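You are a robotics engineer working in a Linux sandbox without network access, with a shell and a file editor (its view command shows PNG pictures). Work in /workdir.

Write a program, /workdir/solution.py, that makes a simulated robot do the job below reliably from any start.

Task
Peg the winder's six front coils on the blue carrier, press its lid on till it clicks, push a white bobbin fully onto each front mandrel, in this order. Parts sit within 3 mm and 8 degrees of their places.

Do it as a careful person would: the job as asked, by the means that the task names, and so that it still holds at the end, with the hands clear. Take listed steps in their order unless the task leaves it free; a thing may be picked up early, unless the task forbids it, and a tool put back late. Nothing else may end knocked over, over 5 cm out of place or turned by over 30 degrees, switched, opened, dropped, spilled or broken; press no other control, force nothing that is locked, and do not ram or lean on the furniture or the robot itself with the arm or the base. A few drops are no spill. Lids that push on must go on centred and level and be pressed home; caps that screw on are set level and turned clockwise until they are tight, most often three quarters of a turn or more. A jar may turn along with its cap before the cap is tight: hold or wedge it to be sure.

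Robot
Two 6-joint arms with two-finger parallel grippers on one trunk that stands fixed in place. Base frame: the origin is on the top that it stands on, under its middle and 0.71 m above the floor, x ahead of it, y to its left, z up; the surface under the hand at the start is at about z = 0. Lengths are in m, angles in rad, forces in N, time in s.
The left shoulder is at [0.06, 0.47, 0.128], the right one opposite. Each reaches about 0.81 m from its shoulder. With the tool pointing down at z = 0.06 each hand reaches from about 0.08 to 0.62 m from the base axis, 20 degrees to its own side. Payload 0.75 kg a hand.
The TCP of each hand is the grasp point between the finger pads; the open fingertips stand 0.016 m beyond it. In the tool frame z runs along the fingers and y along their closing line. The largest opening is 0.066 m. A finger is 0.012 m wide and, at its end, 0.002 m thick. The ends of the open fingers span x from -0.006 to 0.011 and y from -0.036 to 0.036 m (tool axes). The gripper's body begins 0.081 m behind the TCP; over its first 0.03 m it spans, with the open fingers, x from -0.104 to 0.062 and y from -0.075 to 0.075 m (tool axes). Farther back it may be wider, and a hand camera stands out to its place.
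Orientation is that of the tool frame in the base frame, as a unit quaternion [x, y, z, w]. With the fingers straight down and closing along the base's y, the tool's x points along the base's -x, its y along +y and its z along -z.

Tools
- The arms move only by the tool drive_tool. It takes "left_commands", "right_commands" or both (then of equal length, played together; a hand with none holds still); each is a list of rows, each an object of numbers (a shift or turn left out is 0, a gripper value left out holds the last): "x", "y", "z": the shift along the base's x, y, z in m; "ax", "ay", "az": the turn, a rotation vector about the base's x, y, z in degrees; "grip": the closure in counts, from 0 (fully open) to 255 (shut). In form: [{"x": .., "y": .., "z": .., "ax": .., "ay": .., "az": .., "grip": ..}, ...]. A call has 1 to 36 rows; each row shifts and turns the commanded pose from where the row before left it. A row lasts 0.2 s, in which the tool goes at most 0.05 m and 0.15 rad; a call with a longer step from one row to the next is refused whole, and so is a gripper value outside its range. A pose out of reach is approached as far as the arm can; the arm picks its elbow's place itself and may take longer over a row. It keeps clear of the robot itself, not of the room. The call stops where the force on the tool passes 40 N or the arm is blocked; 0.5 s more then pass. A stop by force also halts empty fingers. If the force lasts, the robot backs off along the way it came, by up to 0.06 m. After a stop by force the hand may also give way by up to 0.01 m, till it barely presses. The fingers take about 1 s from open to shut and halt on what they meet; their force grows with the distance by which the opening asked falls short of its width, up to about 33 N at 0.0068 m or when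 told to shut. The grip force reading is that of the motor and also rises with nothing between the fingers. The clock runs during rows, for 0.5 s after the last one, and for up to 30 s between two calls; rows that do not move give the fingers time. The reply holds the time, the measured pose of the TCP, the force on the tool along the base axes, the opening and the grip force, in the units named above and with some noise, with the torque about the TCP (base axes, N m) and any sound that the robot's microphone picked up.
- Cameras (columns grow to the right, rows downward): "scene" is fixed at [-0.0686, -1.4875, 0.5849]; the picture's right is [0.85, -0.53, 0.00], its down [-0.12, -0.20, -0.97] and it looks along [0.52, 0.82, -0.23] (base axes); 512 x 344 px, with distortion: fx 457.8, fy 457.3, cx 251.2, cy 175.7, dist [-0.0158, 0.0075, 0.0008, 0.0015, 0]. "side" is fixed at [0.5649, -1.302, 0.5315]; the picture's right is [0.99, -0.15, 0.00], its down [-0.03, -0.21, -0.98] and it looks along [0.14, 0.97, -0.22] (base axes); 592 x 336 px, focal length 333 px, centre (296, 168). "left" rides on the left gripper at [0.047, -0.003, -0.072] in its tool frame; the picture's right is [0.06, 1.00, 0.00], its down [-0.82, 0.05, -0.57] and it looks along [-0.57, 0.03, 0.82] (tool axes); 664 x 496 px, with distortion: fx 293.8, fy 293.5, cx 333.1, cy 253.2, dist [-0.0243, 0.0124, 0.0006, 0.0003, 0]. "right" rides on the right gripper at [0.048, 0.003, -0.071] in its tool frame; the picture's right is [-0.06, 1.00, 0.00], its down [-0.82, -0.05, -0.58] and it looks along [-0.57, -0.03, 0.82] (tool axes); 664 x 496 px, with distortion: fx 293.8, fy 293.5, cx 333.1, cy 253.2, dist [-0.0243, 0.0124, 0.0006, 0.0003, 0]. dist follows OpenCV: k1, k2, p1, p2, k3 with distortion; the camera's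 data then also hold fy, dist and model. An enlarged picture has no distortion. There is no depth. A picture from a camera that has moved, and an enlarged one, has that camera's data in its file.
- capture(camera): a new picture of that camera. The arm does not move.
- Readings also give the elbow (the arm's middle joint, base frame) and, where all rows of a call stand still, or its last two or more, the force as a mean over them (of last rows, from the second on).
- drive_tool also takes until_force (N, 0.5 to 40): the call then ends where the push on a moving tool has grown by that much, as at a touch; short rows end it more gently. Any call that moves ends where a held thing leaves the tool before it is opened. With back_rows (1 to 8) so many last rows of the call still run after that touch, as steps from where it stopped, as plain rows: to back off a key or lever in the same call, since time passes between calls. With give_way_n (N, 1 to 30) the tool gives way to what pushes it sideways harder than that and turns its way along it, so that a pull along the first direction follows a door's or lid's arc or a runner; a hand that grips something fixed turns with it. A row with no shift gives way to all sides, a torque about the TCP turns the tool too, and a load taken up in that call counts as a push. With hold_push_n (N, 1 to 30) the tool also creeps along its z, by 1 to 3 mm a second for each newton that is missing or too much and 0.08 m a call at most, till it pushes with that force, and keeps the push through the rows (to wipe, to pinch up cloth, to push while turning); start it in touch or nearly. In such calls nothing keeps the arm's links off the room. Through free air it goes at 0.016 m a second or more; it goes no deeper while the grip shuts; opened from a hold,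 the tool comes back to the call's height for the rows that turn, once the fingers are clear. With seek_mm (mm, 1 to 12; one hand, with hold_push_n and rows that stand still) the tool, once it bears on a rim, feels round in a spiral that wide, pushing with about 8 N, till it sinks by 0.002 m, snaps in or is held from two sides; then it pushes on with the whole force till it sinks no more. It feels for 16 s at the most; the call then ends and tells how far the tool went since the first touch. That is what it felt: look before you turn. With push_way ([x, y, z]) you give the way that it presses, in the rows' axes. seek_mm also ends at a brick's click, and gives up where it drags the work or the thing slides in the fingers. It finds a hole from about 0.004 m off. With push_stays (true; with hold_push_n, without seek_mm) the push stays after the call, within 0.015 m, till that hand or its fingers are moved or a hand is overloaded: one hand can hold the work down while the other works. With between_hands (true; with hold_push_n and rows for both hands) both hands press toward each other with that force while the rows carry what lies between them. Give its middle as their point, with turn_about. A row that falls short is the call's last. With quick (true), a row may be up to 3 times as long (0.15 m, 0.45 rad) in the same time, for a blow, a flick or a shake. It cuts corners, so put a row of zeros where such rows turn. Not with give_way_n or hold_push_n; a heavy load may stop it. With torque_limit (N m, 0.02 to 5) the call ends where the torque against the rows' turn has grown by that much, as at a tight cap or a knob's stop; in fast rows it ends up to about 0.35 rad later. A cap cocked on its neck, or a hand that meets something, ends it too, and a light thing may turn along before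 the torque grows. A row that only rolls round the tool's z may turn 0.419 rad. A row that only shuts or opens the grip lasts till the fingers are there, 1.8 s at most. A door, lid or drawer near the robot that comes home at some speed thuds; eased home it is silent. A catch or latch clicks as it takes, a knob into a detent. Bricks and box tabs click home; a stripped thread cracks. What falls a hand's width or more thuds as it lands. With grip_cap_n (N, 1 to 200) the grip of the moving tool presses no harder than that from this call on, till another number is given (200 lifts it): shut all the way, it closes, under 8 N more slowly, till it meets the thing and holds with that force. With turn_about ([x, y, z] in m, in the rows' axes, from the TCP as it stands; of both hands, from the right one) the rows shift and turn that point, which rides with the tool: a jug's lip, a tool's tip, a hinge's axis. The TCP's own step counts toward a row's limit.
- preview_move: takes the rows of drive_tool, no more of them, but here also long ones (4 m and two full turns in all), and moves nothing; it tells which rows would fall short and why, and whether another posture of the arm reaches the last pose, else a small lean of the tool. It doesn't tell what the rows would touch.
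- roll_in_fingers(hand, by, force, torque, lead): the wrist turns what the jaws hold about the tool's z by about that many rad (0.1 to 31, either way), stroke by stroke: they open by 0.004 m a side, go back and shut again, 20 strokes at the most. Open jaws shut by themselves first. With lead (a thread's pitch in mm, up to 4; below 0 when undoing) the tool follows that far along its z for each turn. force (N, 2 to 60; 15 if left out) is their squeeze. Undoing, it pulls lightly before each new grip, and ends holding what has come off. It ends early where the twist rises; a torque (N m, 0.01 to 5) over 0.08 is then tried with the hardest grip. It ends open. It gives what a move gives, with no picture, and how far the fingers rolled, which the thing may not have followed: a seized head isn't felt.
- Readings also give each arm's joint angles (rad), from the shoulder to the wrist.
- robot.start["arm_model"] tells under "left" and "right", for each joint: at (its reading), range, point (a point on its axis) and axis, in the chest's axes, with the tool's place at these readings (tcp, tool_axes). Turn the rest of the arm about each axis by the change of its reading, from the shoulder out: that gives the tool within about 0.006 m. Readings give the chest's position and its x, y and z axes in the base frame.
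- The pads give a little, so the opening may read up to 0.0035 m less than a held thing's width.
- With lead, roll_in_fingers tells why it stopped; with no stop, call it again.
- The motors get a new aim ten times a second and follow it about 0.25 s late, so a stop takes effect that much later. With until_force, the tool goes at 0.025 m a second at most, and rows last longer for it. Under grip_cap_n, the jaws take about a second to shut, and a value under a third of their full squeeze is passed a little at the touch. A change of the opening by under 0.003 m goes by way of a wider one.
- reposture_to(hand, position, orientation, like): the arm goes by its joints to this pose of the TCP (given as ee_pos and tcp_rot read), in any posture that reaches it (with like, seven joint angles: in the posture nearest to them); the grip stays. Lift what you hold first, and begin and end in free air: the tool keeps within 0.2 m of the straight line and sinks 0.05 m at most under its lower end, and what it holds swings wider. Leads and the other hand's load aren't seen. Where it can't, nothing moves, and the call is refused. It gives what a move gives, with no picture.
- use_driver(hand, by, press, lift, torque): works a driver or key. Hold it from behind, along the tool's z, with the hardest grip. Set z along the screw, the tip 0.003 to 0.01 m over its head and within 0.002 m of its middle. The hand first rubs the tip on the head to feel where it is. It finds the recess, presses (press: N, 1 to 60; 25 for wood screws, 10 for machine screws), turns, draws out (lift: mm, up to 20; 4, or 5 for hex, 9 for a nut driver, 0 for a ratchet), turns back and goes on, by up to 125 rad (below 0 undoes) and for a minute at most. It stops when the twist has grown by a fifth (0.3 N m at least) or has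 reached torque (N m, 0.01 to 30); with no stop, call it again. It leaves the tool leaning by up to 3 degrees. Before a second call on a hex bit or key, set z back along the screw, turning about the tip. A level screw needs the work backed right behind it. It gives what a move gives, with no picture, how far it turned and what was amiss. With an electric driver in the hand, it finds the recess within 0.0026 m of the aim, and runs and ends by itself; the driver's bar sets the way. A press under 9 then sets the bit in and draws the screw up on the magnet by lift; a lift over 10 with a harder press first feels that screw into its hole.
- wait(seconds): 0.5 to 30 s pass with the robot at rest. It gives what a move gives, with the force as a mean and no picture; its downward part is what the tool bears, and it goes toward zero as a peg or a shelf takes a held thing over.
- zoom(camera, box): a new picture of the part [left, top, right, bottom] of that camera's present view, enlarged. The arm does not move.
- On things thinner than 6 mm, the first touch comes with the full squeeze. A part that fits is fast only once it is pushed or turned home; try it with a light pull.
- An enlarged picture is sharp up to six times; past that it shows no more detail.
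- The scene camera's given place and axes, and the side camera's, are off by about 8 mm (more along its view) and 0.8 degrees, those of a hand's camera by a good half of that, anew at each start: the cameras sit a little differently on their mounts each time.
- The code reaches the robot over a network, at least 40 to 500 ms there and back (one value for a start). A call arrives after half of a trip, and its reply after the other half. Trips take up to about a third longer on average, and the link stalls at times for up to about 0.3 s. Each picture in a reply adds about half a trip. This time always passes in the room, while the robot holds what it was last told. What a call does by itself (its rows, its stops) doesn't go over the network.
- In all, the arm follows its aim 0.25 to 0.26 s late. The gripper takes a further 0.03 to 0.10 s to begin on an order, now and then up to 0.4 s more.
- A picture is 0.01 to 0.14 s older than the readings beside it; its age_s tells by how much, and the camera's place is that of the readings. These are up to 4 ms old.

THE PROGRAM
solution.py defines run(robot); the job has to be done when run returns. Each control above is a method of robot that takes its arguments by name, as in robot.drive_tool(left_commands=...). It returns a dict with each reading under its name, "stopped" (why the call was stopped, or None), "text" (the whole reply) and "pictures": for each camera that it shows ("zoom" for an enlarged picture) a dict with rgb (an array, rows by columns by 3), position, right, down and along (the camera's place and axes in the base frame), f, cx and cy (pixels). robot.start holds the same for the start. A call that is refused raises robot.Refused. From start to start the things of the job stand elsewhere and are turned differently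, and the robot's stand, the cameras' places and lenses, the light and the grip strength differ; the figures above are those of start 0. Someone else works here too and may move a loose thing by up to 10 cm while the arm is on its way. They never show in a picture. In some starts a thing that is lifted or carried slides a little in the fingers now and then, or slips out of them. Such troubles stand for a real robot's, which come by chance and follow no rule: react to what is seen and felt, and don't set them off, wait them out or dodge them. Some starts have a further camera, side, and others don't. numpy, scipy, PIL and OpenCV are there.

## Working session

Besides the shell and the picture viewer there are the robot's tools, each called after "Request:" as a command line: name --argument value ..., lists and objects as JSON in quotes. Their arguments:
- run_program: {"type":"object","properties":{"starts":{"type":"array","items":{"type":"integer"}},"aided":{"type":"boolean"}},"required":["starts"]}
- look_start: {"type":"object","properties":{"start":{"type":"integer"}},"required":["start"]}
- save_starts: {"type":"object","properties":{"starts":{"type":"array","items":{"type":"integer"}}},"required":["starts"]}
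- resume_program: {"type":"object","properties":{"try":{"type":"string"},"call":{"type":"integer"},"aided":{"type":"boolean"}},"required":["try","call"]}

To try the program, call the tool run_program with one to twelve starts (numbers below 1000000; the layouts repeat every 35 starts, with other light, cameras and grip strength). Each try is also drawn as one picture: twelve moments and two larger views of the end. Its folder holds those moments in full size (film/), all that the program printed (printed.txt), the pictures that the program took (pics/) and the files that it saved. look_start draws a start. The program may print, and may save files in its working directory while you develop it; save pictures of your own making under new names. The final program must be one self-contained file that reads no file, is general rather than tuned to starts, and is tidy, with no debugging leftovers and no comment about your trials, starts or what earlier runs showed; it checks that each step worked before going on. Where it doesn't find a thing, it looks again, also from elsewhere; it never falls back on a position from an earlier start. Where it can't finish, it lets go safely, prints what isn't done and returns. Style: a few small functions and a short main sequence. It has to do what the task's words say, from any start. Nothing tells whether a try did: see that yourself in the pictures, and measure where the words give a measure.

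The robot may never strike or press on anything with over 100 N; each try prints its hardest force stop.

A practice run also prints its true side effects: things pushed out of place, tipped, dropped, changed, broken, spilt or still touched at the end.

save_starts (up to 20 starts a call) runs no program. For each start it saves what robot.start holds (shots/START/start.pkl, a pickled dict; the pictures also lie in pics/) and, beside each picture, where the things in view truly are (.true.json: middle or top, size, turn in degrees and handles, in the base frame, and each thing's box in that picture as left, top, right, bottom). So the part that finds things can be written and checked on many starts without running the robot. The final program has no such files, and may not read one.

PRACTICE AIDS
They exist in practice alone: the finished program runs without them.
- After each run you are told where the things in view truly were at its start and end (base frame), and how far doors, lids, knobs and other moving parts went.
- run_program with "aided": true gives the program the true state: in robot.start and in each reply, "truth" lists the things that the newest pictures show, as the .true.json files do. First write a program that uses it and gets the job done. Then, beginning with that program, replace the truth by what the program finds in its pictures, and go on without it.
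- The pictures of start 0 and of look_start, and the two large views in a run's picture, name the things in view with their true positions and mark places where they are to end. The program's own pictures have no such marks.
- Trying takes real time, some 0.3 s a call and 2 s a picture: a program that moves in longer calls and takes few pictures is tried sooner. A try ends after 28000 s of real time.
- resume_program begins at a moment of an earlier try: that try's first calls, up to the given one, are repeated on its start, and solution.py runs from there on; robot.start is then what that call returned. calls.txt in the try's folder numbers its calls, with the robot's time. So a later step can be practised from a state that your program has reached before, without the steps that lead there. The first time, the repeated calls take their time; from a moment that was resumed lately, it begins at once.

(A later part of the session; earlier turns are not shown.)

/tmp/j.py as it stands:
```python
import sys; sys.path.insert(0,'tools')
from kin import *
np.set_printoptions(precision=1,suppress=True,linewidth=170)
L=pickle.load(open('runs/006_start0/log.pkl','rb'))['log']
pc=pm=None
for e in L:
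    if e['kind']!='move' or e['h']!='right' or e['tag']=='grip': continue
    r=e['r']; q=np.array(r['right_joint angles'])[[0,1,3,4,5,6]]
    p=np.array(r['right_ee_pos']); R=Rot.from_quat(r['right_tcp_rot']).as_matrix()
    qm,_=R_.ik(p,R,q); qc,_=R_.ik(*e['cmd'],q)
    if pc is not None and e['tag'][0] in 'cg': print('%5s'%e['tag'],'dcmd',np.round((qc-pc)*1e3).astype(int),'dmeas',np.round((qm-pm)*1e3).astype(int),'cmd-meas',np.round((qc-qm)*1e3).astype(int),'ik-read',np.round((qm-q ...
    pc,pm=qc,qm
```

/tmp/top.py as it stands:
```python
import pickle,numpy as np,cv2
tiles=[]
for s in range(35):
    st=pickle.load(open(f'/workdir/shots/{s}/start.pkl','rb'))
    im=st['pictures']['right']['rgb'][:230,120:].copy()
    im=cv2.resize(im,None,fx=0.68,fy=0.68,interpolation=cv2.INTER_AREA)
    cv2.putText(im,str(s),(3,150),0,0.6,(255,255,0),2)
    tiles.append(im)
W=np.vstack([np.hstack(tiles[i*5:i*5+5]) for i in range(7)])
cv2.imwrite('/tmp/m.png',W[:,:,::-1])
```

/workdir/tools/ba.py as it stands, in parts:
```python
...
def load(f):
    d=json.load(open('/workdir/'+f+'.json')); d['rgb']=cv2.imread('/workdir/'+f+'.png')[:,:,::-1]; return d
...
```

```bash
cd /workdir && cat tools/dev.py tools/kin.py tools/lm.py tools/mont.py && cat solution.py && nproc && free -g
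```

```text
import numpy as np, time, pickle
from scipy.spatial.transform import Rotation as Rot
np.set_printoptions(precision=1,suppress=True,linewidth=170)
def tool(tilt, yaw=0, roll=0):
    return Rot.from_euler('z',yaw,degrees=True)*Rot.from_euler('y',180-tilt,degrees=True)*Rot.from_euler('z',roll,degrees=True)
class Dev:
    def __init__(s,robot):
        s.robot=robot; s.r=robot.start; s.log=[]; s.n=0
        s.cmd={h:s.pose(h) for h in ('left','right')}
    def pose(s,h): return np.array(s.r[h+'_ee_pos']), Rot.from_quat(s.r[h+'_tcp_rot'])
    def rows(s,h,rows,tag='',**kw):
        s.r=s.robot.drive_tool(**{h+'_commands':rows},**kw)
        p,R=s.cmd[h]
        for r in rows:
            p=p+[r.get(k,0) for k in 'xyz']; R=Rot.from_rotvec(np.radians([r.get(k,0) for k in ('ax','ay','az')]))*R
        s.cmd[h]=(p,R); m,M=s.pose(h)
        s.log.append(dict(kind='move',tag=tag,h=h,cmd=(p,R.as_matrix()),r={k:v for k,v in s.r.items() if k!='pictures'}))
        extra=[l for l in s.r['text'].split('\n') if not l.startswith(('left_','right_','time_s','chest','left joints','right joints'))]
        print(tag,h[0],'t',s.r['time_s'],'pos',m*1e3,'off',(m-p)*1e3,np.degrees((M*R.inv()).as_rotvec()),'F',np.array(s.r[h+'_wrist_force']),'w',s.r[h+'_width'],s.r[h+'_grip_force'],s.r['stopped'] or '',extra or '')
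        return s.r
    def go(s,h,p,R=None,grip=None,v=0.03,tag='go',rest=0,**kw):
        p0,R0=s.cmd[h]; R=R0 if R is None else R
        d=np.array(p)-p0; w=(R*R0.inv()).as_rotvec()
        n=int(max(np.linalg.norm(d)/v,np.linalg.norm(w)/0.12))+1
        row=dict(zip(['x','y','z','ax','ay','az'],list(map(float,d/n))+list(map(float,np.degrees(w)/n))))
        if grip is not None: row['grip']=grip
        return s.rows(h,[row]*n+[{'x':0}]*rest,tag,**kw)
    def by(s,h,d,**kw): return s.go(h,s.cmd[h][0]+np.array(d)*1e-3,**kw)
    def grip(s,h,g,**kw): return s.rows(h,[{'grip':g}],'grip',**kw)
    def snap(s,cam,box=None,tag=''):
        z=s.robot.capture(camera=cam) if box is None else s.robot.zoom(camera=cam,box=box)
        pic=list(z['pictures'].values())[0]
        s.log.append(dict(kind='pic',tag=tag,cam=cam,pic=pic,truth=z.get('truth'),r={k:v for k,v in s.r.items() if k!='pictures'},cmd={h:(p,R.as_matrix()) for h,(p,R) in s.cmd.items()}))
        return pic
    def save(s): pickle.dump(dict(start=s.robot.start,log=s.log),open('log.pkl','wb'))
import numpy as np, pickle
from scipy.spatial.transform import Rotation as Rot
st=pickle.load(open('/workdir/shots/0/start.pkl','rb'))
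class Arm:
    def __init__(s,m,chest=(0,0,0.128)):
        k=[0,1,3,4,5,6]
        s.at=np.array(m['at'])[k]; s.rng=np.array(m['range'])[k]
        s.pt=np.array(m['point'])[k]+chest; s.ax=np.array(m['axis'])[k]; s.ax/=np.linalg.norm(s.ax,axis=1)[:,None]
        s.p=np.array(m['tcp'])+chest; s.R=Rot.from_matrix(np.array(m['tool_axes']).T).as_matrix()
    def fk(s,q):
        R=np.eye(3); t=np.zeros(3); A=[];P=[]
        for i in range(6):
            a=R@s.ax[i]; p=R@s.pt[i]+t; A.append(a);P.append(p)
            Q=Rot.from_rotvec(a*(q[i]-s.at[i])).as_matrix()
            R=Q@R; t=Q@(t-p)+p
        p=R@s.p+t; A=np.array(A);P=np.array(P)
        return p,R@s.R,np.vstack([np.cross(A,p-P).T,A.T]),P
    def ik(s,p,R,q):
        q=np.array(q,float)
        for i in range(200):
            p0,R0,J,_=s.fk(q)
            e=np.r_[p-p0,Rot.from_matrix(R@R0.T).as_rotvec()]
            if np.linalg.norm(e)<1e-5: break
            d=J.T@np.linalg.solve(J@J.T+1e-4*np.eye(6),e)
            q=q+d*min(1,0.2/np.abs(d).max())
        return q,np.linalg.norm(e)
R_=Arm(st['arm_model']['right']); L_=Arm(st['arm_model']['left'])
def frame(a,u,b):
    a=np.array(a,float);u=np.array(u,float);b=np.radians(b)
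    z=np.cos(b)*a+np.sin(b)*u; x=np.cos(b)*u-np.sin(b)*a
    return np.c_[x,np.cross(z,x),z]
if __name__=='__main__':
    np.set_printoptions(precision=2,suppress=True,linewidth=150)
    def path(A,q,goals):
        for nm,p,R in goals:
            p0,R0,_,_=A.fk(q); w=Rot.from_matrix(R@R0.T).as_rotvec(); m=9
            for t in np.linspace(0,1,15):
                q,e=A.ik(p0+(np.array(p)-p0)*t,Rot.from_rotvec(w*t).as_matrix()@R0,q); m=min(m,abs(q[4]))
            P=A.fk(q)[3]
            print(nm,p,q,'err %.3f'%e,'reach %.3f'%np.linalg.norm(P[4]-P[1]),'minq5 %.2f'%m,'OUT' if ((q<A.rng[:,0])|(q>A.rng[:,1])).any() else '', 'elbow',P[2])
    for b in (25,):
        print('beta',b)
        M=frame([1,0,0],[0,1,0],b); T=frame([0,0,-1],[0,1,0],b)
        g=[('tab',[.25,-.3,.2],T)]
        for X in (.398,.448):
            for y in (-.426,-.376,-.276,-.176,-.076,.024,.124): g.append(('man',[X-.012,y,.227],M))
            g.append(('back',[X-.06,-.426,.227],M))
        g+=[('tab',[.25,0,.15],T)]+[('car',p,T) for p in ([.33,.131,.03],[.24,.16,.03],[.15,.09,.03],[.2,0,.03])]
        g+=[('bob',p,T) for p in ([.32,-.33,.03],[.19,-.44,.03],[.17,-.38,.03],[.25,-.46,.03])]
        g+=[('bob30',[.19,-.44,.03],frame([0,0,-1],[-.5,.866,0],b)),('bob-30',[.22,-.44,.03],frame([0,0,-1],[.5,.866,0],b))]
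        path(R_,R_.at,g)
import sys,pickle,cv2,numpy as np
def pics(run): return [e for e in pickle.load(open(f'/workdir/runs/{run}/log.pkl','rb'))['log'] if e['kind']=='pic']
def sheet(ims,out='/tmp/m.png',cols=3,scale=1.0,labels=None):
    T=[]
    h=max(i.shape[0] for i in ims); w=max(i.shape[1] for i in ims)
    for k,i in enumerate(ims):
        t=np.zeros((h,w,3),np.uint8); t[:i.shape[0],:i.shape[1]]=i
        t=cv2.resize(t,None,fx=scale,fy=scale,interpolation=cv2.INTER_AREA)
        if labels: cv2.putText(t,str(labels[k]),(3,14),0,0.45,(255,255,0),1)
        T.append(t)
    cols=min(cols,len(T))
    while len(T)%cols: T.append(T[0]*0)
    cv2.imwrite(out,np.vstack([np.hstack(T[i:i+cols]) for i in range(0,len(T),cols)])[:,:,::-1])
if __name__=='__main__':
    P=pics(sys.argv[1]); idx=[int(a) for a in sys.argv[4:]] or range(len(P))
    sheet([P[i]['pic']['rgb'] for i in idx],cols=int(sys.argv[2]),scale=float(sys.argv[3]),labels=[f"{i} {P[i]['tag']}" for i in idx])
import sys
from PIL import Image, ImageDraw
def mont(files,out,cols=3,scale=1.0,rot=False):
    ims=[Image.open(f).convert('RGB') for f in files]
    if rot: ims=[im.rotate(180) for im in ims]
    w=int(max(i.width for i in ims)*scale); h=int(max(i.height for i in ims)*scale)
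    W=Image.new('RGB',(w*min(cols,len(ims)),h*((len(ims)+cols-1)//cols)))
    for i,im in enumerate(ims):
        im=im.resize((int(im.width*scale),int(im.height*scale)),Image.LANCZOS)
        ImageDraw.Draw(im).text((3,3),files[i].split('/')[-1],fill=(255,255,0))
        W.paste(im,((i%cols)*w,(i//cols)*h))
    W.save(out)
if __name__=='__main__':
    mont(sys.argv[4:],sys.argv[1],int(sys.argv[2]),float(sys.argv[3]))
import sys; sys.path.insert(0,'/workdir/tools')
from dev import *
from kin import Arm
def run(robot):
    d=Dev(robot); R='right'; L='left'
    A={h:Arm(robot.start['arm_model'][h]) for h in (L,R)}
    sys.stdout=open('/dev/null','w')
    def meas(h):
        q=np.array(d.r[h+'_joint angles'])[[0,1,3,4,5,6]]; p,M=d.pose(h)
        return A[h].ik(p,M.as_matrix(),q)[0]
    d.go(R,[.17,-.05,.14],tool(0))
    out=[]
    def rec(t): 
        qm=meas(R); qc=A[R].ik(d.cmd[R][0],d.cmd[R][1].as_matrix(),qm)[0]
        out.append((t,d.r['time_s'],d.pose(R)[0]-d.cmd[R][0],qc-qm,qm))
    for i in range(6): d.r=robot.wait(seconds=1.0); rec('wait')
    for i in range(6): d.rows(R,[{'x':0}]); rec('zero')
    for k in range(3):
        d.go(R,[.17,-.05,.16]); d.go(R,[.17,-.05,.13]); rec('down')
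        for i in range(7): d.by(R,[0,0,-3]); rec('step')
    for k in range(4):
        d.go(R,[.17,-.05,.16]); d.go(R,[.17,-.05,.11],v=0.004); rec('slow')
    pickle.dump(out,open('w.pkl','wb'))
2
               total        used        free      shared  buff/cache   available
Mem:               3           0           3           0           0           3
Swap:              0           0           0
```

View /workdir/start0/pics/000_scene.png

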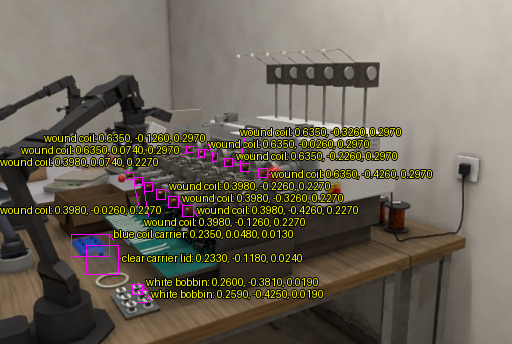

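View /workdir/start0/pics/000_right.png

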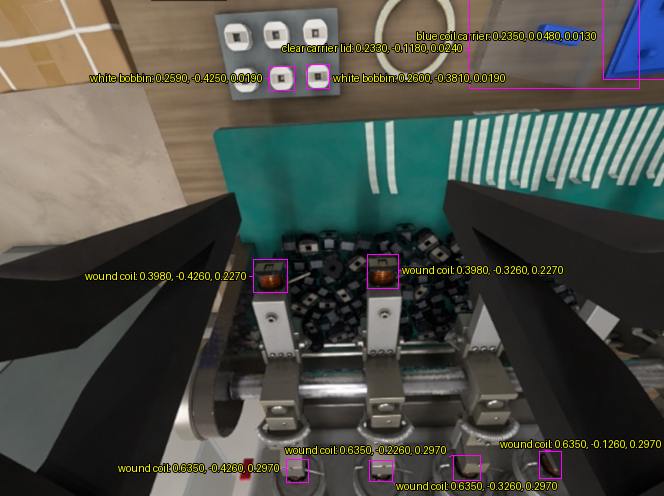

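```bash
cd /workdir && ls shots/0 shots/0/pics && cat shots/0/pics/000_right.true.json | head -c 5000; echo; cat tools/ba.py; cat tools/pick.py; python tools/lm.py 005_start0 3 0.6
```

```text
shots/0:
pics
start.pkl

shots/0/pics:
000_left.json
000_left.png
000_left.true.json
000_right.json
000_right.png
000_right.true.json
000_scene.json
000_scene.png
000_scene.true.json
000_side.json
000_side.png
000_side.true.json
{"time_s": 0.0, "things": [{"name": "blue coil carrier", "centre": [0.235, 0.048, 0.013], "size": [0.142, 0.09, 0.026], "yaw": -88.0, "tilt": 0, "foot_top_z": [0.0, 0.026], "box": [603, -4, 677, 79]}, {"name": "wound coil", "centre": [0.398, 0.074, 0.227], "size": [0.026, 0.024, 0.019], "yaw": -90.0, "tilt": 90, "foot_top_z": [0.215, 0.239]}, {"name": "wound coil", "centre": [0.398, -0.026, 0.227], "size": [0.026, 0.024, 0.019], "yaw": -90.0, "tilt": 90, "foot_top_z": [0.215, 0.239]}, {"name": "wound coil", "centre": [0.398, -0.126, 0.227], "size": [0.026, 0.024, 0.019], "yaw": -90.0, "tilt": 90, "foot_top_z": [0.215, 0.239]}, {"name": "wound coil", "centre": [0.398, -0.226, 0.227], "size": [0.026, 0.024, 0.019], "yaw": -90.0, "tilt": 90, "foot_top_z": [0.215, 0.239]}, {"name": "wound coil", "centre": [0.398, -0.326, 0.227], "size": [0.026, 0.024, 0.019], "yaw": -90.0, "tilt": 90, "foot_top_z": [0.215, 0.239], "box": [367, 254, 398, 288]}, {"name": "wound coil", "centre": [0.398, -0.426, 0.227], "size": [0.026, 0.024, 0.019], "yaw": -90.0, "tilt": 90, "foot_top_z": [0.215, 0.239], "box": [253, 259, 287, 292]}, {"name": "clear carrier lid", "centre": [0.233, -0.118, 0.024], "size": [0.138, 0.086, 0.047], "yaw": -101.0, "tilt": 0, "foot_top_z": [0.0, 0.047], "box": [469, -2, 639, 88]}, {"name": "wound coil", "centre": [0.635, 0.074, 0.297], "size": [0.026, 0.024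, 0.019], "yaw": -90.0, "tilt": 90, "foot_top_z": [0.285, 0.309]}, {"name": "wound coil", "centre": [0.635, -0.026, 0.297], "size": [0.026, 0.024, 0.019], "yaw": -90.0, "tilt": 90, "foot_top_z": [0.285, 0.309]}, {"name": "wound coil", "centre": [0.635, -0.126, 0.297], "size": [0.026, 0.024, 0.019], "yaw": -90.0, "tilt": 90, "foot_top_z": [0.285, 0.309], "box": [539, 451, 561, 478]}, {"name": "wound coil", "centre": [0.635, -0.226, 0.297], "size": [0.026, 0.024, 0.019], "yaw": -90.0, "tilt": 90, "foot_top_z": [0.285, 0.309], "box": [453, 455, 480, 480]}, {"name": "wound coil", "centre": [0.635, -0.326, 0.297], "size": [0.026, 0.024, 0.019], "yaw": -90.0, "tilt": 90, "foot_top_z": [0.285, 0.309], "box": [369, 460, 392, 481]}, {"name": "wound coil", "centre": [0.635, -0.426, 0.297], "size": [0.026, 0.024, 0.019], "yaw": -90.0, "tilt": 90, "foot_top_z": [0.285, 0.309], "box": [286, 459, 308, 482]}, {"name": "white bobbin", "centre": [0.26, -0.381, 0.019], "size": [0.026, 0.024, 0.019], "yaw": -91.0, "tilt": 0, "foot_top_z": [0.009, 0.028], "box": [307, 64, 329, 88]}, {"name": "white bobbin", "centre": [0.259, -0.425, 0.019], "size": [0.026, 0.024, 0.019], "yaw": -91.0, "tilt": 0, "foot_top_z": [0.009, 0.028], "box": [269, 66, 294, 90]}]}
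import sys,json,pickle; sys.path[:0]=['/workdir/src','/workdir/tools']
from geo import *
from lm import pics,sheet
from scipy.optimize import least_squares
np.set_printoptions(precision=2,suppress=True,linewidth=170)
def load(f):
    d=json.load(open('/workdir/'+f+'.json')); d['rgb']=cv2.imread('/workdir/'+f+'.png')[:,:,::-1]; return d
def camT(p):
    R=np.c_[p['right'],p['down'],p['along']]; u,_,v=np.linalg.svd(R); return pose(p['position'],u@v)
def draw(v,shape,T,im=None,col=(0,255,0),k=1):
    im=cv2.resize(v.rgb,None,fx=k,fy=k,interpolation=cv2.INTER_CUBIC) if im is None else im
    for a,b in v.pixels(apply(T,v.visible(shape,T))):
        m=((a+b)/2+.5)*k-.5; h=(b-a)*.25*k
        cv2.line(im,tuple(np.rint((m-h)*16).astype(int)),tuple(np.rint((m+h)*16).astype(int)),col,1,cv2.LINE_AA,4)
    return im
def bundle(make,par,free,views,Ts,reaches=(8,6,4,3,2,2),sig=1.0,priors=None,doubt=None):
    """make(par)->Shape with a constant number of pieces"""
    par=dict(par); Ts=list(Ts); p0=dict(par)
    for reach in reaches:
        S=make(par); n=len(S.ends); cor=[]
        D=[]
        for k in free:
            q=dict(par); q[k]+=1e-4; e=make(q).ends
            if len(e)!=n: q[k]-=2e-4; D.append(-(make(q).ends.mean(1)-S.ends.mean(1))/1e-4)
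            else: D.append((e.mean(1)-S.ends.mean(1))/1e-4)
        D=np.array(D); mid=S.ends.mean(1)
        for v,T in zip(views,Ts):
            e=v.visible(S,T); idx=np.array([np.argmin(np.abs(S.ends-x).sum((1,2))) for x in e])
            nm,off,cl=v.edges(v.pixels(apply(T,e)),reach)
            cor.append((idx,nm,v.pixels(apply(T,e.mean(1)))+nm*off[:,None],cl))
        def f(x):
            P=mid+np.tensordot(x[:len(free)],D,1); out=[]
            for i,(v,T,(idx,nm,tg,cl)) in enumerate(zip(views,Ts,cor)):
                y=x[len(free)+6*i:][:6]; T2=T@pose(y[:3]*MM,turn(y[3:]*.01))
                out.append(((tg-v.pixels(apply(T2,P[idx])))*nm).sum(1)*cl); out.append(y*.02)
            return np.concatenate(out+[(x[:len(free)]+[par[k]-p0[k] for k in free])/sig*.3])
        r=least_squares(f,np.zeros(len(free)+6*len(views)),loss='cauchy',f_scale=reach/3,max_nfev=15)
        for k,dx in zip(free,r.x): par[k]+=dx
        Ts=[T@pose(y[:3]*MM,turn(y[3:]*.01)) for T,y in zip(Ts,r.x[len(free):].reshape(-1,6))]
    print({k:round(float(v),2) for k,v in par.items()},'median res',np.median(np.abs(r.fun)).round(2))
    return par,Ts
import sys,cv2,numpy as np
def crop(f,box,k):
    im=cv2.imread(f); x0,y0,x1,y1=box
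    M=np.array([[k,0,-x0*k],[0,k,-y0*k]],float)
    o=cv2.warpAffine(im,M,(int((x1-x0)*k),int((y1-y0)*k)),flags=cv2.INTER_CUBIC)
    return oTraceback (most recent call last):
  File "/workdir/tools/lm.py", line 15, in <module>
    P=pics(sys.argv[1]); idx=[int(a) for a in sys.argv[4:]] or range(len(P))
  File "/workdir/tools/lm.py", line 2, in pics
    def pics(run): return [e for e in pickle.load(open(f'/workdir/runs/{run}/log.pkl','rb'))['log'] if e['kind']=='pic']
                                                  ~~~~^^^^^^^^^^^^^^^^^^^^^^^^^^^^^^^^^^^^^
FileNotFoundError: [Errno 2] No such file or directory: '/workdir/runs/005_start0/log.pkl'
```

```bash
cd /workdir && ls runs/004_start0 runs/004_start0/pics runs/005_start0/pics runs/006_start0 runs/006_start0/pics; python tools/lm.py 006_start0 3 0.6; cp /tmp/m.png /tmp/a.png; python tools/lm.py 007_start6 4 0.5; cp /tmp/m.png /tmp/b.png
```

```text
runs/004_start0:
calls.txt
film
film.png
pics
printed.txt
solution.py

runs/004_start0/pics:
000_left.json
000_left.png
000_right.json
000_right.png
000_scene.json
000_scene.png
000_side.json
000_side.png
002_zoom.json
002_zoom.png
004_zoom.json
004_zoom.png
008_zoom.json
008_zoom.png
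016_zoom.json
016_zoom.png
017_zoom.json
017_zoom.png
018_zoom.json
018_zoom.png
020_zoom.json
020_zoom.png
021_zoom.json
021_zoom.png

runs/005_start0/pics:
000_left.json
000_left.png
000_right.json
000_right.png
000_scene.json
000_scene.png
000_side.json
000_side.png
002_right.json
002_right.png
004_right.json
004_right.png
005_zoom.json
005_zoom.png
008_right.json
008_right.png
009_zoom.json
009_zoom.png
011_right.json
011_right.png
012_zoom.json
012_zoom.png
016_right.json
016_right.png
018_right.json
018_right.png
019_zoom.json
019_zoom.png
022_right.json
022_right.png
024_right.json
024_right.png
029_left.json
029_left.png
031_left.json
031_left.png
034_left.json
034_left.png
035_zoom.json
035_zoom.png
036_zoom.json
036_zoom.png

runs/006_start0:
calls.txt
film
film.png
log.pkl
pics
printed.txt
solution.py

runs/006_start0/pics:
000_left.json
000_left.png
000_right.json
000_right.png
000_scene.json
000_scene.png
000_side.json
000_side.png
003_right.json
003_right.png
006_right.json
006_right.png
008_right.json
008_right.png
009_zoom.json
009_zoom.png
011_right.json
011_right.png
014_right.json
014_right.png
015_zoom.json
015_zoom.png
022_left.json
022_left.png
023_zoom.json
023_zoom.png
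025_zoom.json
025_zoom.png
029_left.json
029_left.png
035_zoom.json
035_zoom.png
038_zoom.json
038_zoom.png
041_zoom.json
041_zoom.png
045_zoom.json
045_zoom.png
048_zoom.json
048_zoom.png
052_zoom.json
052_zoom.png
055_zoom.json
055_zoom.png
058_zoom.json
058_zoom.png
062_zoom.json
062_zoom.png
065_zoom.json
065_zoom.png
069_zoom.json
069_zoom.png
072_zoom.json
072_zoom.png
075_zoom.json
075_zoom.png
079_zoom.json
079_zoom.png
082_zoom.json
082_zoom.png
086_zoom.json
086_zoom.png
092_zoom.json
092_zoom.png
096_zoom.json
096_zoom.png
099_zoom.json
099_zoom.png
103_zoom.json
103_zoom.png
106_zoom.json
106_zoom.png
110_zoom.json
110_zoom.png
113_zoom.json
113_zoom.png
116_zoom.json
116_zoom.png
120_zoom.json
120_zoom.png
123_zoom.json
123_zoom.png
126_zoom.json
126_zoom.png
130_zoom.json
130_zoom.png
133_zoom.json
133_zoom.png
137_zoom.json
137_zoom.png
140_zoom.json
140_zoom.png
143_zoom.json
143_zoom.png
```

```bash
cd /workdir && python tools/mont.py /tmp/a.png 4 0.6 runs/005_start0/pics/0{02,04,08,11,16,18,22,24}_right.png runs/005_start0/pics/0{05,09,12,19}_zoom.png
```

```text
(no output)
```

View /tmp/a.png

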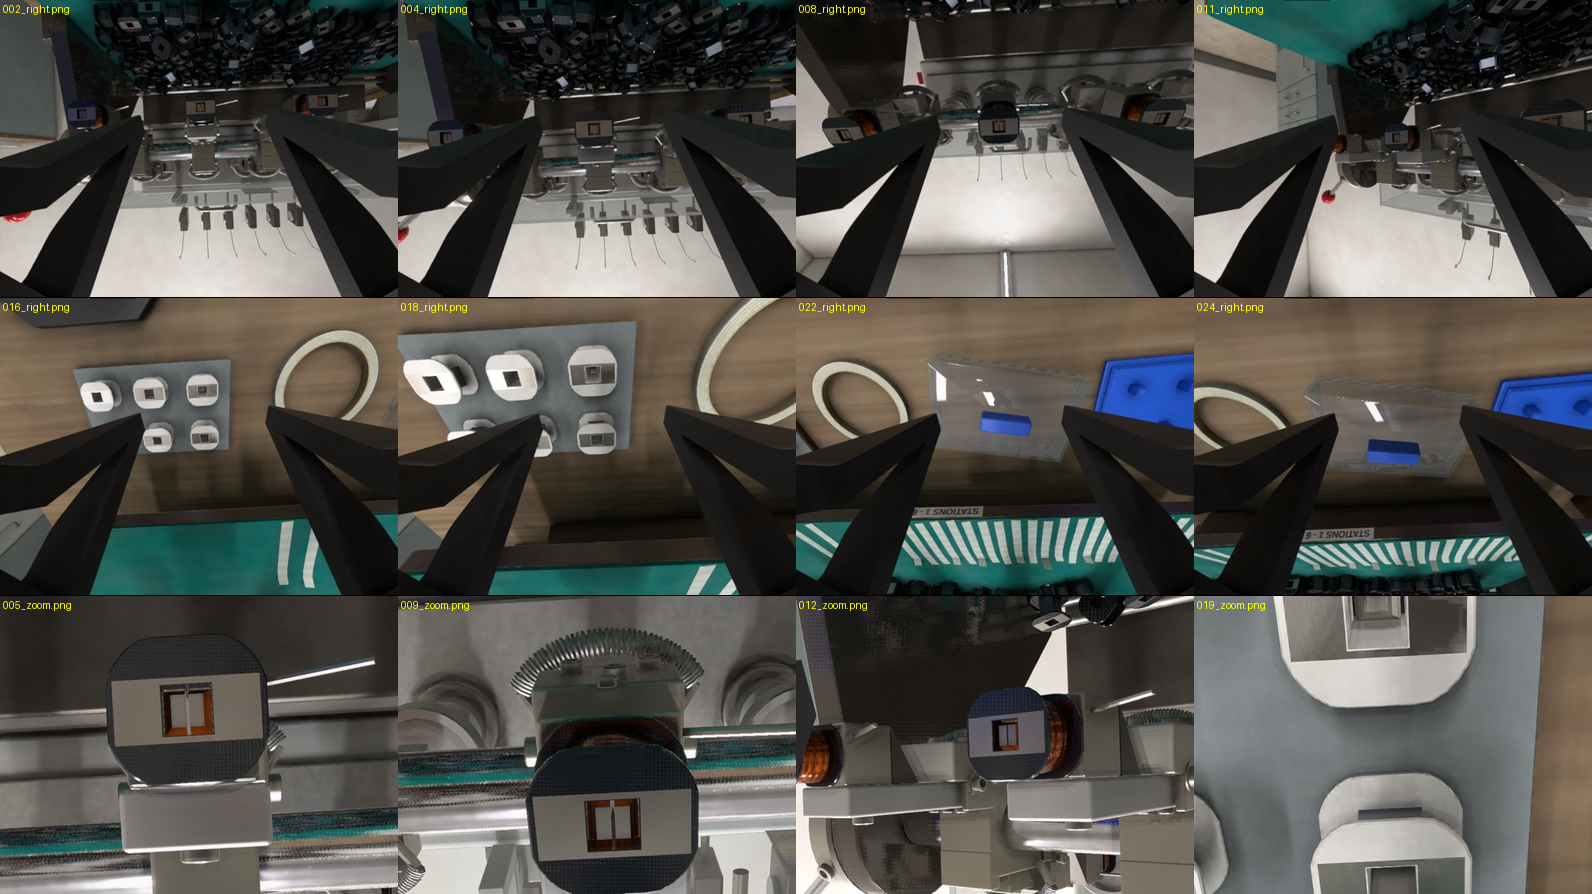

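View /tmp/b.png

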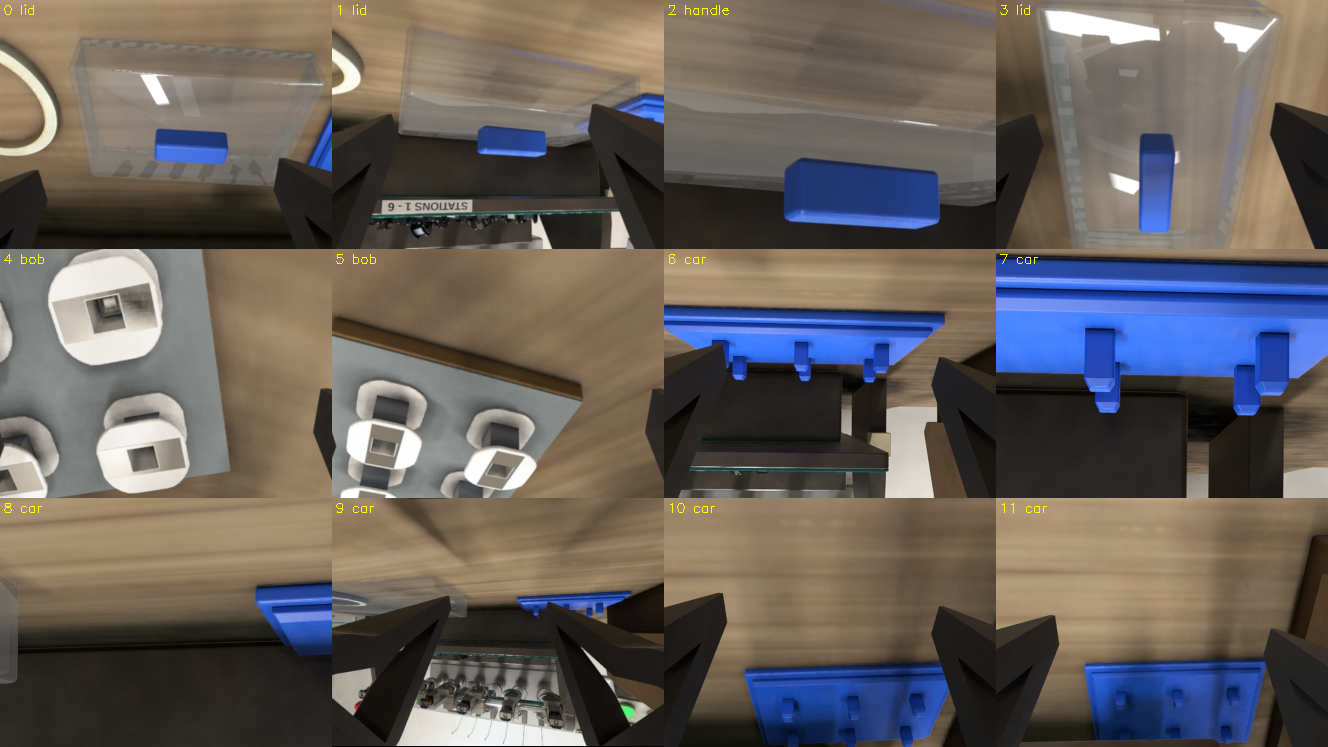

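```bash
cd /workdir && ls -t /tmp/*.py | head -30; grep -l "finger" /tmp/*.py; python - <<'E'
import pickle,numpy as np
np.set_printoptions(precision=1,suppress=True,linewidth=170)
for t,ti,off,dq,q in pickle.load(open('runs/009_start3/w.pkl','rb')): print(t,ti,off*1e3,dq*1e3,q*1e3)
st=pickle.load(open('shots/0/start.pkl','rb'))
print(st['arm_model']['right']); print(st.keys()); print({k:v for k,v in st['pictures']['right'].items() if k!='rgb'})
E
```

```text
/tmp/fing.py
/tmp/car.py
/tmp/coil.py
/tmp/j.py
/tmp/tray.py
/tmp/top.py
wait 5.0 [-1.5 -5.  -5.4] [ -4.6   1.3 -20.4   9.1   0.8  -2.5] [1319.1  279.2 1512.4   -8.2 1368.7 1316. ]
wait 6.8 [-1.5 -4.7 -5.2] [ -4.7   0.5 -18.6   9.1  -0.3  -2.6] [1319.3  280.  1510.6   -8.2 1369.8 1316.2]
wait 8.5 [-1.5 -4.6 -5.1] [ -4.6   1.5 -19.7   8.6   1.8  -2.4] [1319.1  278.9 1511.7   -7.7 1367.7 1315.9]
wait 10.3 [-1.5 -4.4 -5. ] [ -4.7   0.9 -18.5   8.6   1.2  -2.5] [1319.3  279.5 1510.5   -7.7 1368.3 1316. ]
wait 12.0 [-1.5 -4.1 -4.9] [ -4.9   0.1 -16.9   8.6   0.4  -2.6] [1319.4  280.4 1508.9   -7.7 1369.1 1316.2]
wait 13.8 [-1.6 -3.7 -5. ] [ -5.1   0.1 -17.2   8.    2.7  -2.8] [1319.6  280.4 1509.2   -7.2 1366.8 1316.3]
zero 14.7 [-1.7 -3.6 -4.9] [ -5.4  -0.1 -16.6   8.    2.3  -3. ] [1319.9  280.5 1508.6   -7.2 1367.3 1316.6]
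zero 15.7 [-1.7 -3.5 -4.9] [ -6.3  -0.1 -16.7  10.    2.8  -4.4] [1320.9  280.5 1508.7   -9.1 1366.8 1317.9]
zero 16.6 [-1.7 -3.4 -4.9] [ -6.4  -0.4 -16.2  10.    2.6  -4.5] [1320.9  280.9 1508.2   -9.1 1366.9 1318. ]
zero 17.5 [-1.7 -3.3 -4.9] [ -6.4  -0.7 -15.7  10.    2.4  -4.5] [1321.   281.2 1507.7   -9.1 1367.1 1318. ]
zero 18.5 [-1.7 -3.2 -4.8] [ -6.5  -1.  -15.   10.    2.   -4.6] [1321.   281.4 1507.    -9.1 1367.5 1318.1]
zero 19.4 [-1.8 -3.3 -4.6] [ -6.6  -0.4 -15.1  10.    1.6  -4.7] [1321.2  280.9 1507.1   -9.1 1367.9 1318.2]
down 21.5 [-1.4 -1.4 -0.2] [-5.5  3.9 -6.5  7.   0.2 -1.1] [1320.   283.8 1521.8   -6.1 1338.7 1314.6]
step 22.5 [-1.3 -0.9 -0.9] [-6.4  2.  -6.1  9.   2.2 -2.6] [1321.   288.1 1528.1   -8.1 1327.6 1316.1]
step 23.4 [-1.2 -0.8 -0.1] [-6.   3.5 -5.5  8.5  2.1 -2.1] [1320.6  289.1 1534.3   -7.6 1318.5 1315.6]
step 24.4 [-1.5 -1.5 -0.3] [-6.5  4.5 -7.7  9.1  1.4 -2.9] [1321.1  290.7 1543.    -8.2 1310.2 1316.3]
step 25.3 [-1.6 -1.3 -0.6] [-6.   3.3 -7.1  7.1  1.4 -1.8] [1320.5  294.4 1548.7   -6.2 1301.2 1315.3]
step 26.3 [-1.5 -1.4 -0.5] [-6.3  5.2 -9.5  8.6  4.4 -2.7] [1320.9  295.3 1557.5   -7.7 1289.1 1316.2]
step 27.2 [-1.2 -1.   0.3] [-6.1  3.2 -3.8  9.1 -1.3 -2.7] [1320.7  300.1 1557.9   -8.2 1285.8 1316.2]
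step 28.1 [-1.3 -0.9 -0.5] [-6.4  2.2 -5.   9.1  1.  -3.1] [1321.   304.  1565.3   -8.3 1274.6 1316.5]
down 30.4 [-1.5 -1.6 -1. ] [-6.7  3.  -8.   9.5  1.1 -4.9] [1321.3  284.7 1523.3   -8.6 1337.8 1318.4]
step 31.4 [-1.5 -1.  -1.1] [-7.5  3.9 -9.6 10.5  6.2 -6. ] [1322.   286.3 1531.6   -9.6 1323.5 1319.5]
step 32.4 [-1.6 -1.5 -0.8] [-7.6  4.5 -9.5 11.   3.6 -6.4] [1322.2  288.1 1538.2  -10.2 1317.1 1319.9]
step 33.3 [-1.6 -1.6  0. ] [-7.6  5.4 -8.2 11.1  1.3 -6.4] [1322.1  289.7 1543.4  -10.2 1310.3 1319.9]
step 34.2 [-1.6 -1.1  1. ] [-7.9  4.7 -3.7 11.1 -2.5 -6.8] [1322.4  293.  1545.3  -10.2 1305.  1320.2]
step 35.2 [-1.5 -1.2  0. ] [-7.6  4.1 -6.1 11.1  0.7 -6.6] [1322.2  296.4 1554.1  -10.2 1292.8 1320.1]
step 36.1 [-1.6 -1.8  0.5] [-7.5  6.5 -8.  11.1  0.2 -6.6] [1322.   296.8 1562.2  -10.3 1284.4 1320.1]
step 37.0 [-1.9 -2.3  1.6] [-7.8  9.3 -8.5 11.2 -2.2 -7.1] [1322.4  296.8 1568.8  -10.3 1277.8 1320.5]
down 39.4 [-1.7 -1.9  0.8] [-6.7  6.8 -7.4  9.  -1.3 -4.8] [1321.3  280.9 1522.8   -8.1 1340.2 1318.3]
step 40.3 [-1.6 -1.4 -0.2] [-6.8  4.4 -7.2  9.   1.  -5. ] [1321.4  285.7 1529.3   -8.1 1328.8 1318.5]
step 41.3 [-1.4 -0.9  0.3] [-6.4  4.3 -5.4  8.5  1.1 -4.5] [1321.   288.3 1534.1   -7.6 1319.5 1318. ]
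step 42.2 [-1.4 -1.2 -0.1] [-6.5  3.6 -5.8  9.   0.3 -4.8] [1321.   291.5 1541.    -8.2 1311.3 1318.3]
step 43.2 [-1.4 -1.6  0.6] [-6.2  5.5 -6.2  9.1 -1.2 -4.6] [1320.8  292.3 1547.8   -8.2 1303.7 1318.1]
step 44.1 [-1.5 -2.2  0.2] [ -5.9   8.3 -11.8   8.6   3.5  -4.3] [1320.5  292.2 1559.7   -7.7 1290.  1317.7]
step 45.1 [-1.3 -2.   0.7] [-5.8  6.7 -7.7  9.1 -0.9 -4.4] [1320.4  296.5 1561.9   -8.2 1285.4 1317.8]
step 46.0 [-1.4 -1.3  0.6] [-6.4  4.5 -4.8  9.1 -1.6 -5.1] [1321.   301.6 1565.1   -8.3 1277.2 1318.5]
slow 50.5 [-1.2 -1.1  1.2] [-6.1  4.3 -2.4  9.1 -3.8 -4.7] [1320.6  300.8 1560.6   -8.2 1282.4 1318.1]
slow 55.0 [-1.3  0.1  2.3] [-7.   1.7  5.3  9.1 -9.  -5.5] [1321.6  303.4 1552.9   -8.2 1287.5 1319. ]
slow 59.5 [-1.5 -0.8  1.6] [-6.9  4.  -0.5  9.1 -5.4 -5.5] [1321.5  301.1 1558.8   -8.2 1283.9 1319. ]
slow 64.0 [-1.4 -1.5  2.3] [-6.3  6.8 -2.3  9.1 -6.4 -4.9] [1320.9  298.4 1560.5   -8.2 1285.  1318.3]
{'at': [0.46042, -0.28013, 0.0, 1.40604, -0.00105, 2.03366, 0.45763], 'range': [[-3.05433, 3.05433], [-1.81514, 1.22173], [0.0, 0.0], [0.03491, 3.10669], [-3.05433, 3.05433], [-1.8326, 2.19911], [-3.05433, 3.05433]], 'point': [[0.06, -0.47, -0.048], [0.06, -0.47, 0.0], [0.06, -0.47, 0.0], [0.037, -0.4814, 0.3048], [0.1987, -0.4012, 0.3909], [0.2796, -0.3611, 0.4339], [0.2779, -0.362, 0.3292]], 'axis': [[0.0, 0.0, 1.0], [-0.4443, 0.8959, 0.0], [0.0, 0.0, 0.0], [-0.4443, 0.8959, 0.0], [0.8087, 0.4011, 0.4303], [-0.4439, 0.8961, -0.0009], [-0.0158, -0.0089, -0.9998]], 'slides': [False, False, False, False, False, False, False], 'tcp': [0.2765, -0.3629, 0.2342], 'tool_axes': [[-0.9999, -0.0014, 0.015], [-0.0016, 1.0, -0.0088], [-0.015, -0.0089, -0.9998]]}
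dict_keys(['stopped', 'text', 'time_s', 'left_ee_pos', 'left_tcp_rot', 'left_wrist_force', 'left_wrist_torque', 'left_width', 'left_grip_force', 'left_joint angles', 'left_elbow', 'right_ee_pos', 'right_tcp_rot', 'right_wrist_force', 'right_wrist_torque', 'right_width', 'right_grip_force', 'right_joint angles', 'right_elbow', 'chest position', 'chest axes', 'pictures', 'arm_model'])
{'position': array([ 0.2, -0.4,  0.4]), 'right': array([ 0.1,  1. , -0. ]), 'down': array([ 0.8, -0. ,  0.6]), 'along': array([ 0.6, -0. , -0.8]), 'f': 293.8, 'cx': 333.1, 'cy': 253.2, 'fy': 293.5, 'dist': array([-0.,  0.,  0.,  0.,  0.]), 'model': 'radial', 'age_s': 0.029}
```

```bash
cd /workdir && cat /tmp/fing.py /tmp/coil.py /tmp/car.py; mkdir -p old; cp /tmp/fing.py /tmp/coil.py /tmp/car.py /tmp/j.py /tmp/tray.py /tmp/top.py old/; cat runs/005_start0/solution.py
```

```text
import sys; sys.path.insert(0,'/workdir/tools')
from ba import *
P=pics('006_start0'); Q=pics('007_start6')
def make(p,w):
    s=Shape(1e3)
    for g in (1,-1):
        h=w/2+p['dw']
        a=np.array([p['a'],g*h,0]); b=np.array([-p['a'],g*h,0]); c=np.array([-p['a']-25*p['kx'],g*(h+25*p['ky']),-25])
        o=np.array([p['a'],g*(h+p['t']),0]); o2=o+[25*p['ox'],g*25*p['oy'],-25]
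        for u,v,n in ((a,b,4),(b,c,8),(o,o2,8)):
            m=np.linspace(u,v,n+1); m=np.linspace(u+(v-u)*.03,v,n+1) ; s.lines(m[:-1],m[1:])
    return s
par=dict(a=5.2,dw=0,kx=.27,ky=.05,t=1.5,ox=.3,oy=.4)
use=[P[i] for i in (0,1,2,3)]
V=[View(e['pic']) for e in use]; ws=[e['r']['right_width']*1e3 for e in use]
e=use[0]; r=e['r']; Tt=pose(r['right_ee_pos'],Rotation.from_quat(r['right_tcp_rot']).as_matrix()); C=inv(Tt)@camT(e['pic'])
G=inv(C)@pose([.0025,0,.016]); S=make(par,ws[0])
T=V[0].search(S,[pose(G[:3,3]*k,G[:3,:3]) for k in np.arange(.88,1.12,.015)],.015,shrink=1)[0]
T,sh=V[0].fit(S,T,np.r_[[.01]*3,[.005]*3],reaches=(8,6,4,3,3)); print(sh)
free=list(par)
for reach in (6,5,4,3,2,2):
    cor=[]
    for v,w in zip(V,ws):
        e=make(par,w).ends; px=v.pixels(apply(T,e)); ok=((px>5)&(px<v.size-6)).all((1,2)); k=v.f/294
        nm,off,cl=v.edges(px,reach*k**.5); cor.append((nm,v.pixels(apply(T,e.mean(1)))+nm*off[:,None],cl*ok))
    def f(x):
        p={k:par[k]+d for k,d in zip(free,x)}; y=x[len(free):]; T2=T@pose(y[:3]*MM,turn(y[3:]*.01))
        return np.concatenate([((tg-v.pixels(apply(T2,make(p,w).ends.mean(1))))*nm).sum(1)*cl for v,w,(nm,tg,cl) in zip(V,ws,cor)]+[x[:len(free)]*.3,turn_of(G[:3,:3].T@T2[:3,:3])*[500,500,30]])
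    r=least_squares(f,np.zeros(len(free)+6),loss='cauchy',f_scale=1)
    par={k:par[k]+d for k,d in zip(free,r.x)}; y=r.x[len(free):]; T=T@pose(y[:3]*MM,turn(y[3:]*.01))
print({k:round(float(v),3) for k,v in par.items()},np.median(np.abs(r.fun)),gap(G,T)*[1e3,1e3,1e3,57,57,57])
ims=[draw(V[i],make(par,ws[i]),T) for i in (0,3)]
# handle
def hm(p):
    s=Shape(4); lo,hi=rect(p['x'],p['y'],-p['h']),rect(p['x'],p['y'],0)
    return s.block(lo,hi)
W=pose([.283,-.079,.047],turn(EZ*-94*DEG)); hp=dict(x=20,y=6,h=14); views=[];Ts=[]
for i in (0,1,2,3):
    p=Q[i]['pic']; v=View(p); T0=inv(camT(p))@W; S=hm(hp)
    g=[pose(T0[:3,3]*k,turn(EZ*a*DEG)@T0[:3,:3]) for k in (.92,.96,1,1.04,1.08) for a in (-3,-1,1,3)]
    T,sh=max([v.fit(S,T,np.r_[[.004]*3,[.03]*3],reaches=(14,10,8,6,4,3,2)) for T in v.search(S,g,.02,shrink=3)],key=lambda x:x[1]); views.append(v);Ts.append(T)
def lm(p):
    s=hm(p); return s.ring(rect(69,43,-47)).ring(rect(69,43,-p['H'])).lines(rect(69,43,-47),rect(69,43,-p['H']))
hp['H']=14
hp,Ts=bundle(lm,hp,list(hp),views,Ts,sig=2,reaches=(14,10,8,6,4,4,3,3))
for i,T in enumerate(Ts): print(gap(camT(Q[i]['pic']),W@inv(T))*[1e3,1e3,1e3,57,57,57])
sheet(ims+[draw(v,lm(hp),T) for v,T in zip(views,Ts)],cols=3,scale=.9)
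import sys; sys.path.insert(0,'/workdir/tools')
from ba import *
# part frame: origin in the middle of the outer face, z into the hole, x along the 26 mm
def make(p):
    s=Shape(3.1)
    s.ring(rounded(13,12,p['r'],0)).solid(rounded(13,12,p['r'],0),rounded(13,12,p['r'],1))
    s.ring(rounded(13,12,p['r'],p['L']))
    s.ring(rect(p['sx'],p['sy'],-.06)).ring(rect(p['h'],p['h'],-.06))
    s.solid(rounded(10,10,9,1),rounded(10,10,9,18))
    return s
par=dict(r=8,L=18.5,sx=12,sy=5.3,h=4.2)
P=pics('006_start0')
ps=[load('runs/005_start0/pics/'+n) for n in ('005_zoom','009_zoom','012_zoom')]+[e['pic'] for e in P if e['tag'].startswith('step')]
W=pose([.3885,-.326,.227],np.c_[EY,EZ,EX]); views=[View(p) for p in ps]; S=make(par); Ts=[]
for v,p in zip(views,ps):
    T0=inv(camT(p))@W
    g=[pose(T0[:3,3]*k,turn(EZ*a*DEG)@T0[:3,:3]) for k in (.88,.92,.96,1,1.04,1.08,1.12) for a in (-4,-2,0,2,4)]
    c=[v.fit(S,T,np.r_[[.02]*3,[.05]*3],reaches=(8,6,4,3,2)) for T in v.search(S,g,.02,shrink=3)]
    T,sh=max(c,key=lambda x:x[1]); Ts.append(T)
par,Ts=bundle(make,par,list(par),views,Ts,sig=2)
A=camT(ps[3]);B=W@inv(Ts[3])
for p,T in zip(ps,Ts): 
    tcp=pose([0,0,.1]); E=W@inv(T)
    print((camT(p)@tcp-A@tcp)[:3,3]*1e3,'err',(E@tcp-camT(p)@tcp)[:3,3]*1e3,turn_of(E[:3,:3]@camT(p)[:3,:3].T)/DEG)
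sheet([draw(v,make(par),T) for v,T in zip(views,Ts)][1:4],cols=3,scale=.8)
import sys; sys.path.insert(0,'/workdir/tools')
from ba import *
def make(p):
    s=Shape(5)
    s.ring(rect(71-p['b'],45-p['b'],p['h0']-p['b'])).ring(rect(71,45,p['hb'])).solid(rect(71,45,0),rect(70.5,44.5,p['h0']-.5))
    s.ring(rect(p['px'],p['py'],p['h0'])).ring(rect(p['px'],p['py'],p['hs'])).ring(rect(p['qx'],p['qy'],p['h1']))
    s.solid(rect(p['px'],p['py'],p['h0']),rect(p['px'],p['py'],p['hs']),rect(p['qx'],p['qy'],p['h1']))
    for i in (-1,0,1):
        for j in (-1,1):
            x,y=i*p['dx'],j*p['dy']
            s.block(rect(p['w'],p['w'],p['h1'],x,y),rect(p['w'],p['w'],p['h2'],x,y))
            s.ring(rect(p['t'],p['t'],26,x,y)).solid(rect(p['w'],p['w'],p['h2'],x,y),rect(p['t'],p['t'],26,x,y))
    return s
par=dict(b=.2,hb=.3,h0=5,px=67.1,py=41,hs=8.5,qx=65,qy=39,h1=11,dx=44,dy=21,w=3.7,h2=23,t=2.3)
P=pics('006_start0'); Q=pics('007_start6')
W0=pose([.235,.048,0],turn(EZ*-88*DEG)); W1=pose([.311,.087,0],turn(EZ*-90*DEG)); W2=pose([.387,.131,0],turn(EZ*-88*DEG))
ps=[(load('runs/005_start0/pics/035_zoom'),W0),(load('runs/004_start0/pics/016_zoom'),W0),([e['pic'] for e in P if e['tag']=='cstep0'][0],W0),(Q[6]['pic'],W1),(Q[7]['pic'],W1),(Q[11]['pic'],W2)]
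views=[View(p) for p,_ in ps]; S=make(par); Ts=[]
for v,(p,W) in zip(views,ps):
    T0=inv(camT(p))@W
    g=[pose(T0[:3,3]*k,turn(EZ*a*DEG+EX*b*DEG)@T0[:3,:3]) for k in (.92,.96,1,1.04,1.08) for a in (-3,-1,1,3) for b in (-4,-2,0,2)]
    c=[v.fit(S,T,np.r_[[.02]*3,[.1]*3],reaches=(14,10,8,6,4,3,2)) for T in v.search(S,g,.025,shrink=3,keep=8)]
    T,sh=max(c,key=lambda x:x[1]); print(sh); Ts.append(T)
par,Ts=bundle(make,par,list(par),views,Ts,sig=2,reaches=(8,6,6,4,4,3,3,2))
for (p,W),T in zip(ps,Ts): print(gap(camT(p),W@inv(T))*[1e3,1e3,1e3,57,57,57])
sheet([draw(v,make(par),T) for v,T in zip(views,Ts)][2:],cols=2)
import numpy as np, time, pickle, os, sys
from scipy.spatial.transform import Rotation as Rot

def pose(r,h): return np.array(r[h+'_ee_pos']), Rot.from_quat(r[h+'_tcp_rot'])
def tool(tilt, yaw=0):
    return Rot.from_euler('z',yaw,degrees=True)*Rot.from_euler('y',180-tilt,degrees=True)
def go(robot,r,h,p,R,grip=None):
    p0,R0=pose(r,h)
    d=np.array(p)-p0; w=(R*R0.inv()).as_rotvec()
    n=int(max(np.linalg.norm(d)/0.03,np.linalg.norm(w)/0.12))+1
    row=dict(zip(['x','y','z','ax','ay','az'],list(map(float,d/n))+list(map(float,np.degrees(w)/n))))
    if grip is not None: row['grip']=grip
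    t=time.time()
    r=robot.drive_tool(**{h+'_commands':[row]*n})
    print('move',round(time.time()-t,2), r[h+'_ee_pos'], r['stopped'])
    return r
def snap(robot,h,box=None):
    t=time.time()
    z=robot.capture(camera=h) if box is None else robot.zoom(camera=h,box=box)
    print('pic',round(time.time()-t,2), list(z.keys()) if box is None else '')
def run(robot):
    r=robot.start
    print(os.getcwd(), os.path.exists('/workdir/tools/mont.py'), os.cpu_count())
    r=go(robot,r,'right',[0.33,-0.326,0.26],tool(55)); snap(robot,'right')
    r=go(robot,r,'right',[0.36,-0.326,0.235],tool(55)); snap(robot,'right'); snap(robot,'right',[252,170,412,290])
    r=go(robot,r,'right',[0.36,-0.326,0.227],tool(85)); snap(robot,'right'); snap(robot,'right',[252,120,412,240])
    r=go(robot,r,'right',[0.34,-0.29,0.24],tool(55,-35)); snap(robot,'right'); snap(robot,'right',[232,160,432,310])
    r=go(robot,r,'right',[0.26,-0.40,0.25],tool(30))
    r=go(robot,r,'right',[0.23,-0.38,0.10],tool(-10)); snap(robot,'right')
    r=go(robot,r,'right',[0.24,-0.38,0.06],tool(0)); snap(robot,'right'); snap(robot,'right',[252,120,412,240])
    r=go(robot,r,'right',[0.21,-0.12,0.12],tool(0)); snap(robot,'right')
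    r=go(robot,r,'right',[0.18,-0.12,0.085],tool(10)); snap(robot,'right')
    r=go(robot,r,'right',[0.23,-0.30,0.25],tool(0))
    r=go(robot,r,'left',[0.235,0.2,0.35],tool(0))
    r=go(robot,r,'left',[0.235,0.05,0.25],tool(0)); snap(robot,'left')
    r=go(robot,r,'left',[0.20,0.05,0.08],tool(0)); snap(robot,'left')
    r=go(robot,r,'left',[0.17,0.05,0.06],tool(15)); snap(robot,'left');  snap(robot,'left',[200,130,470,330])
    snap(robot,'scene',[70,170,170,260])
```

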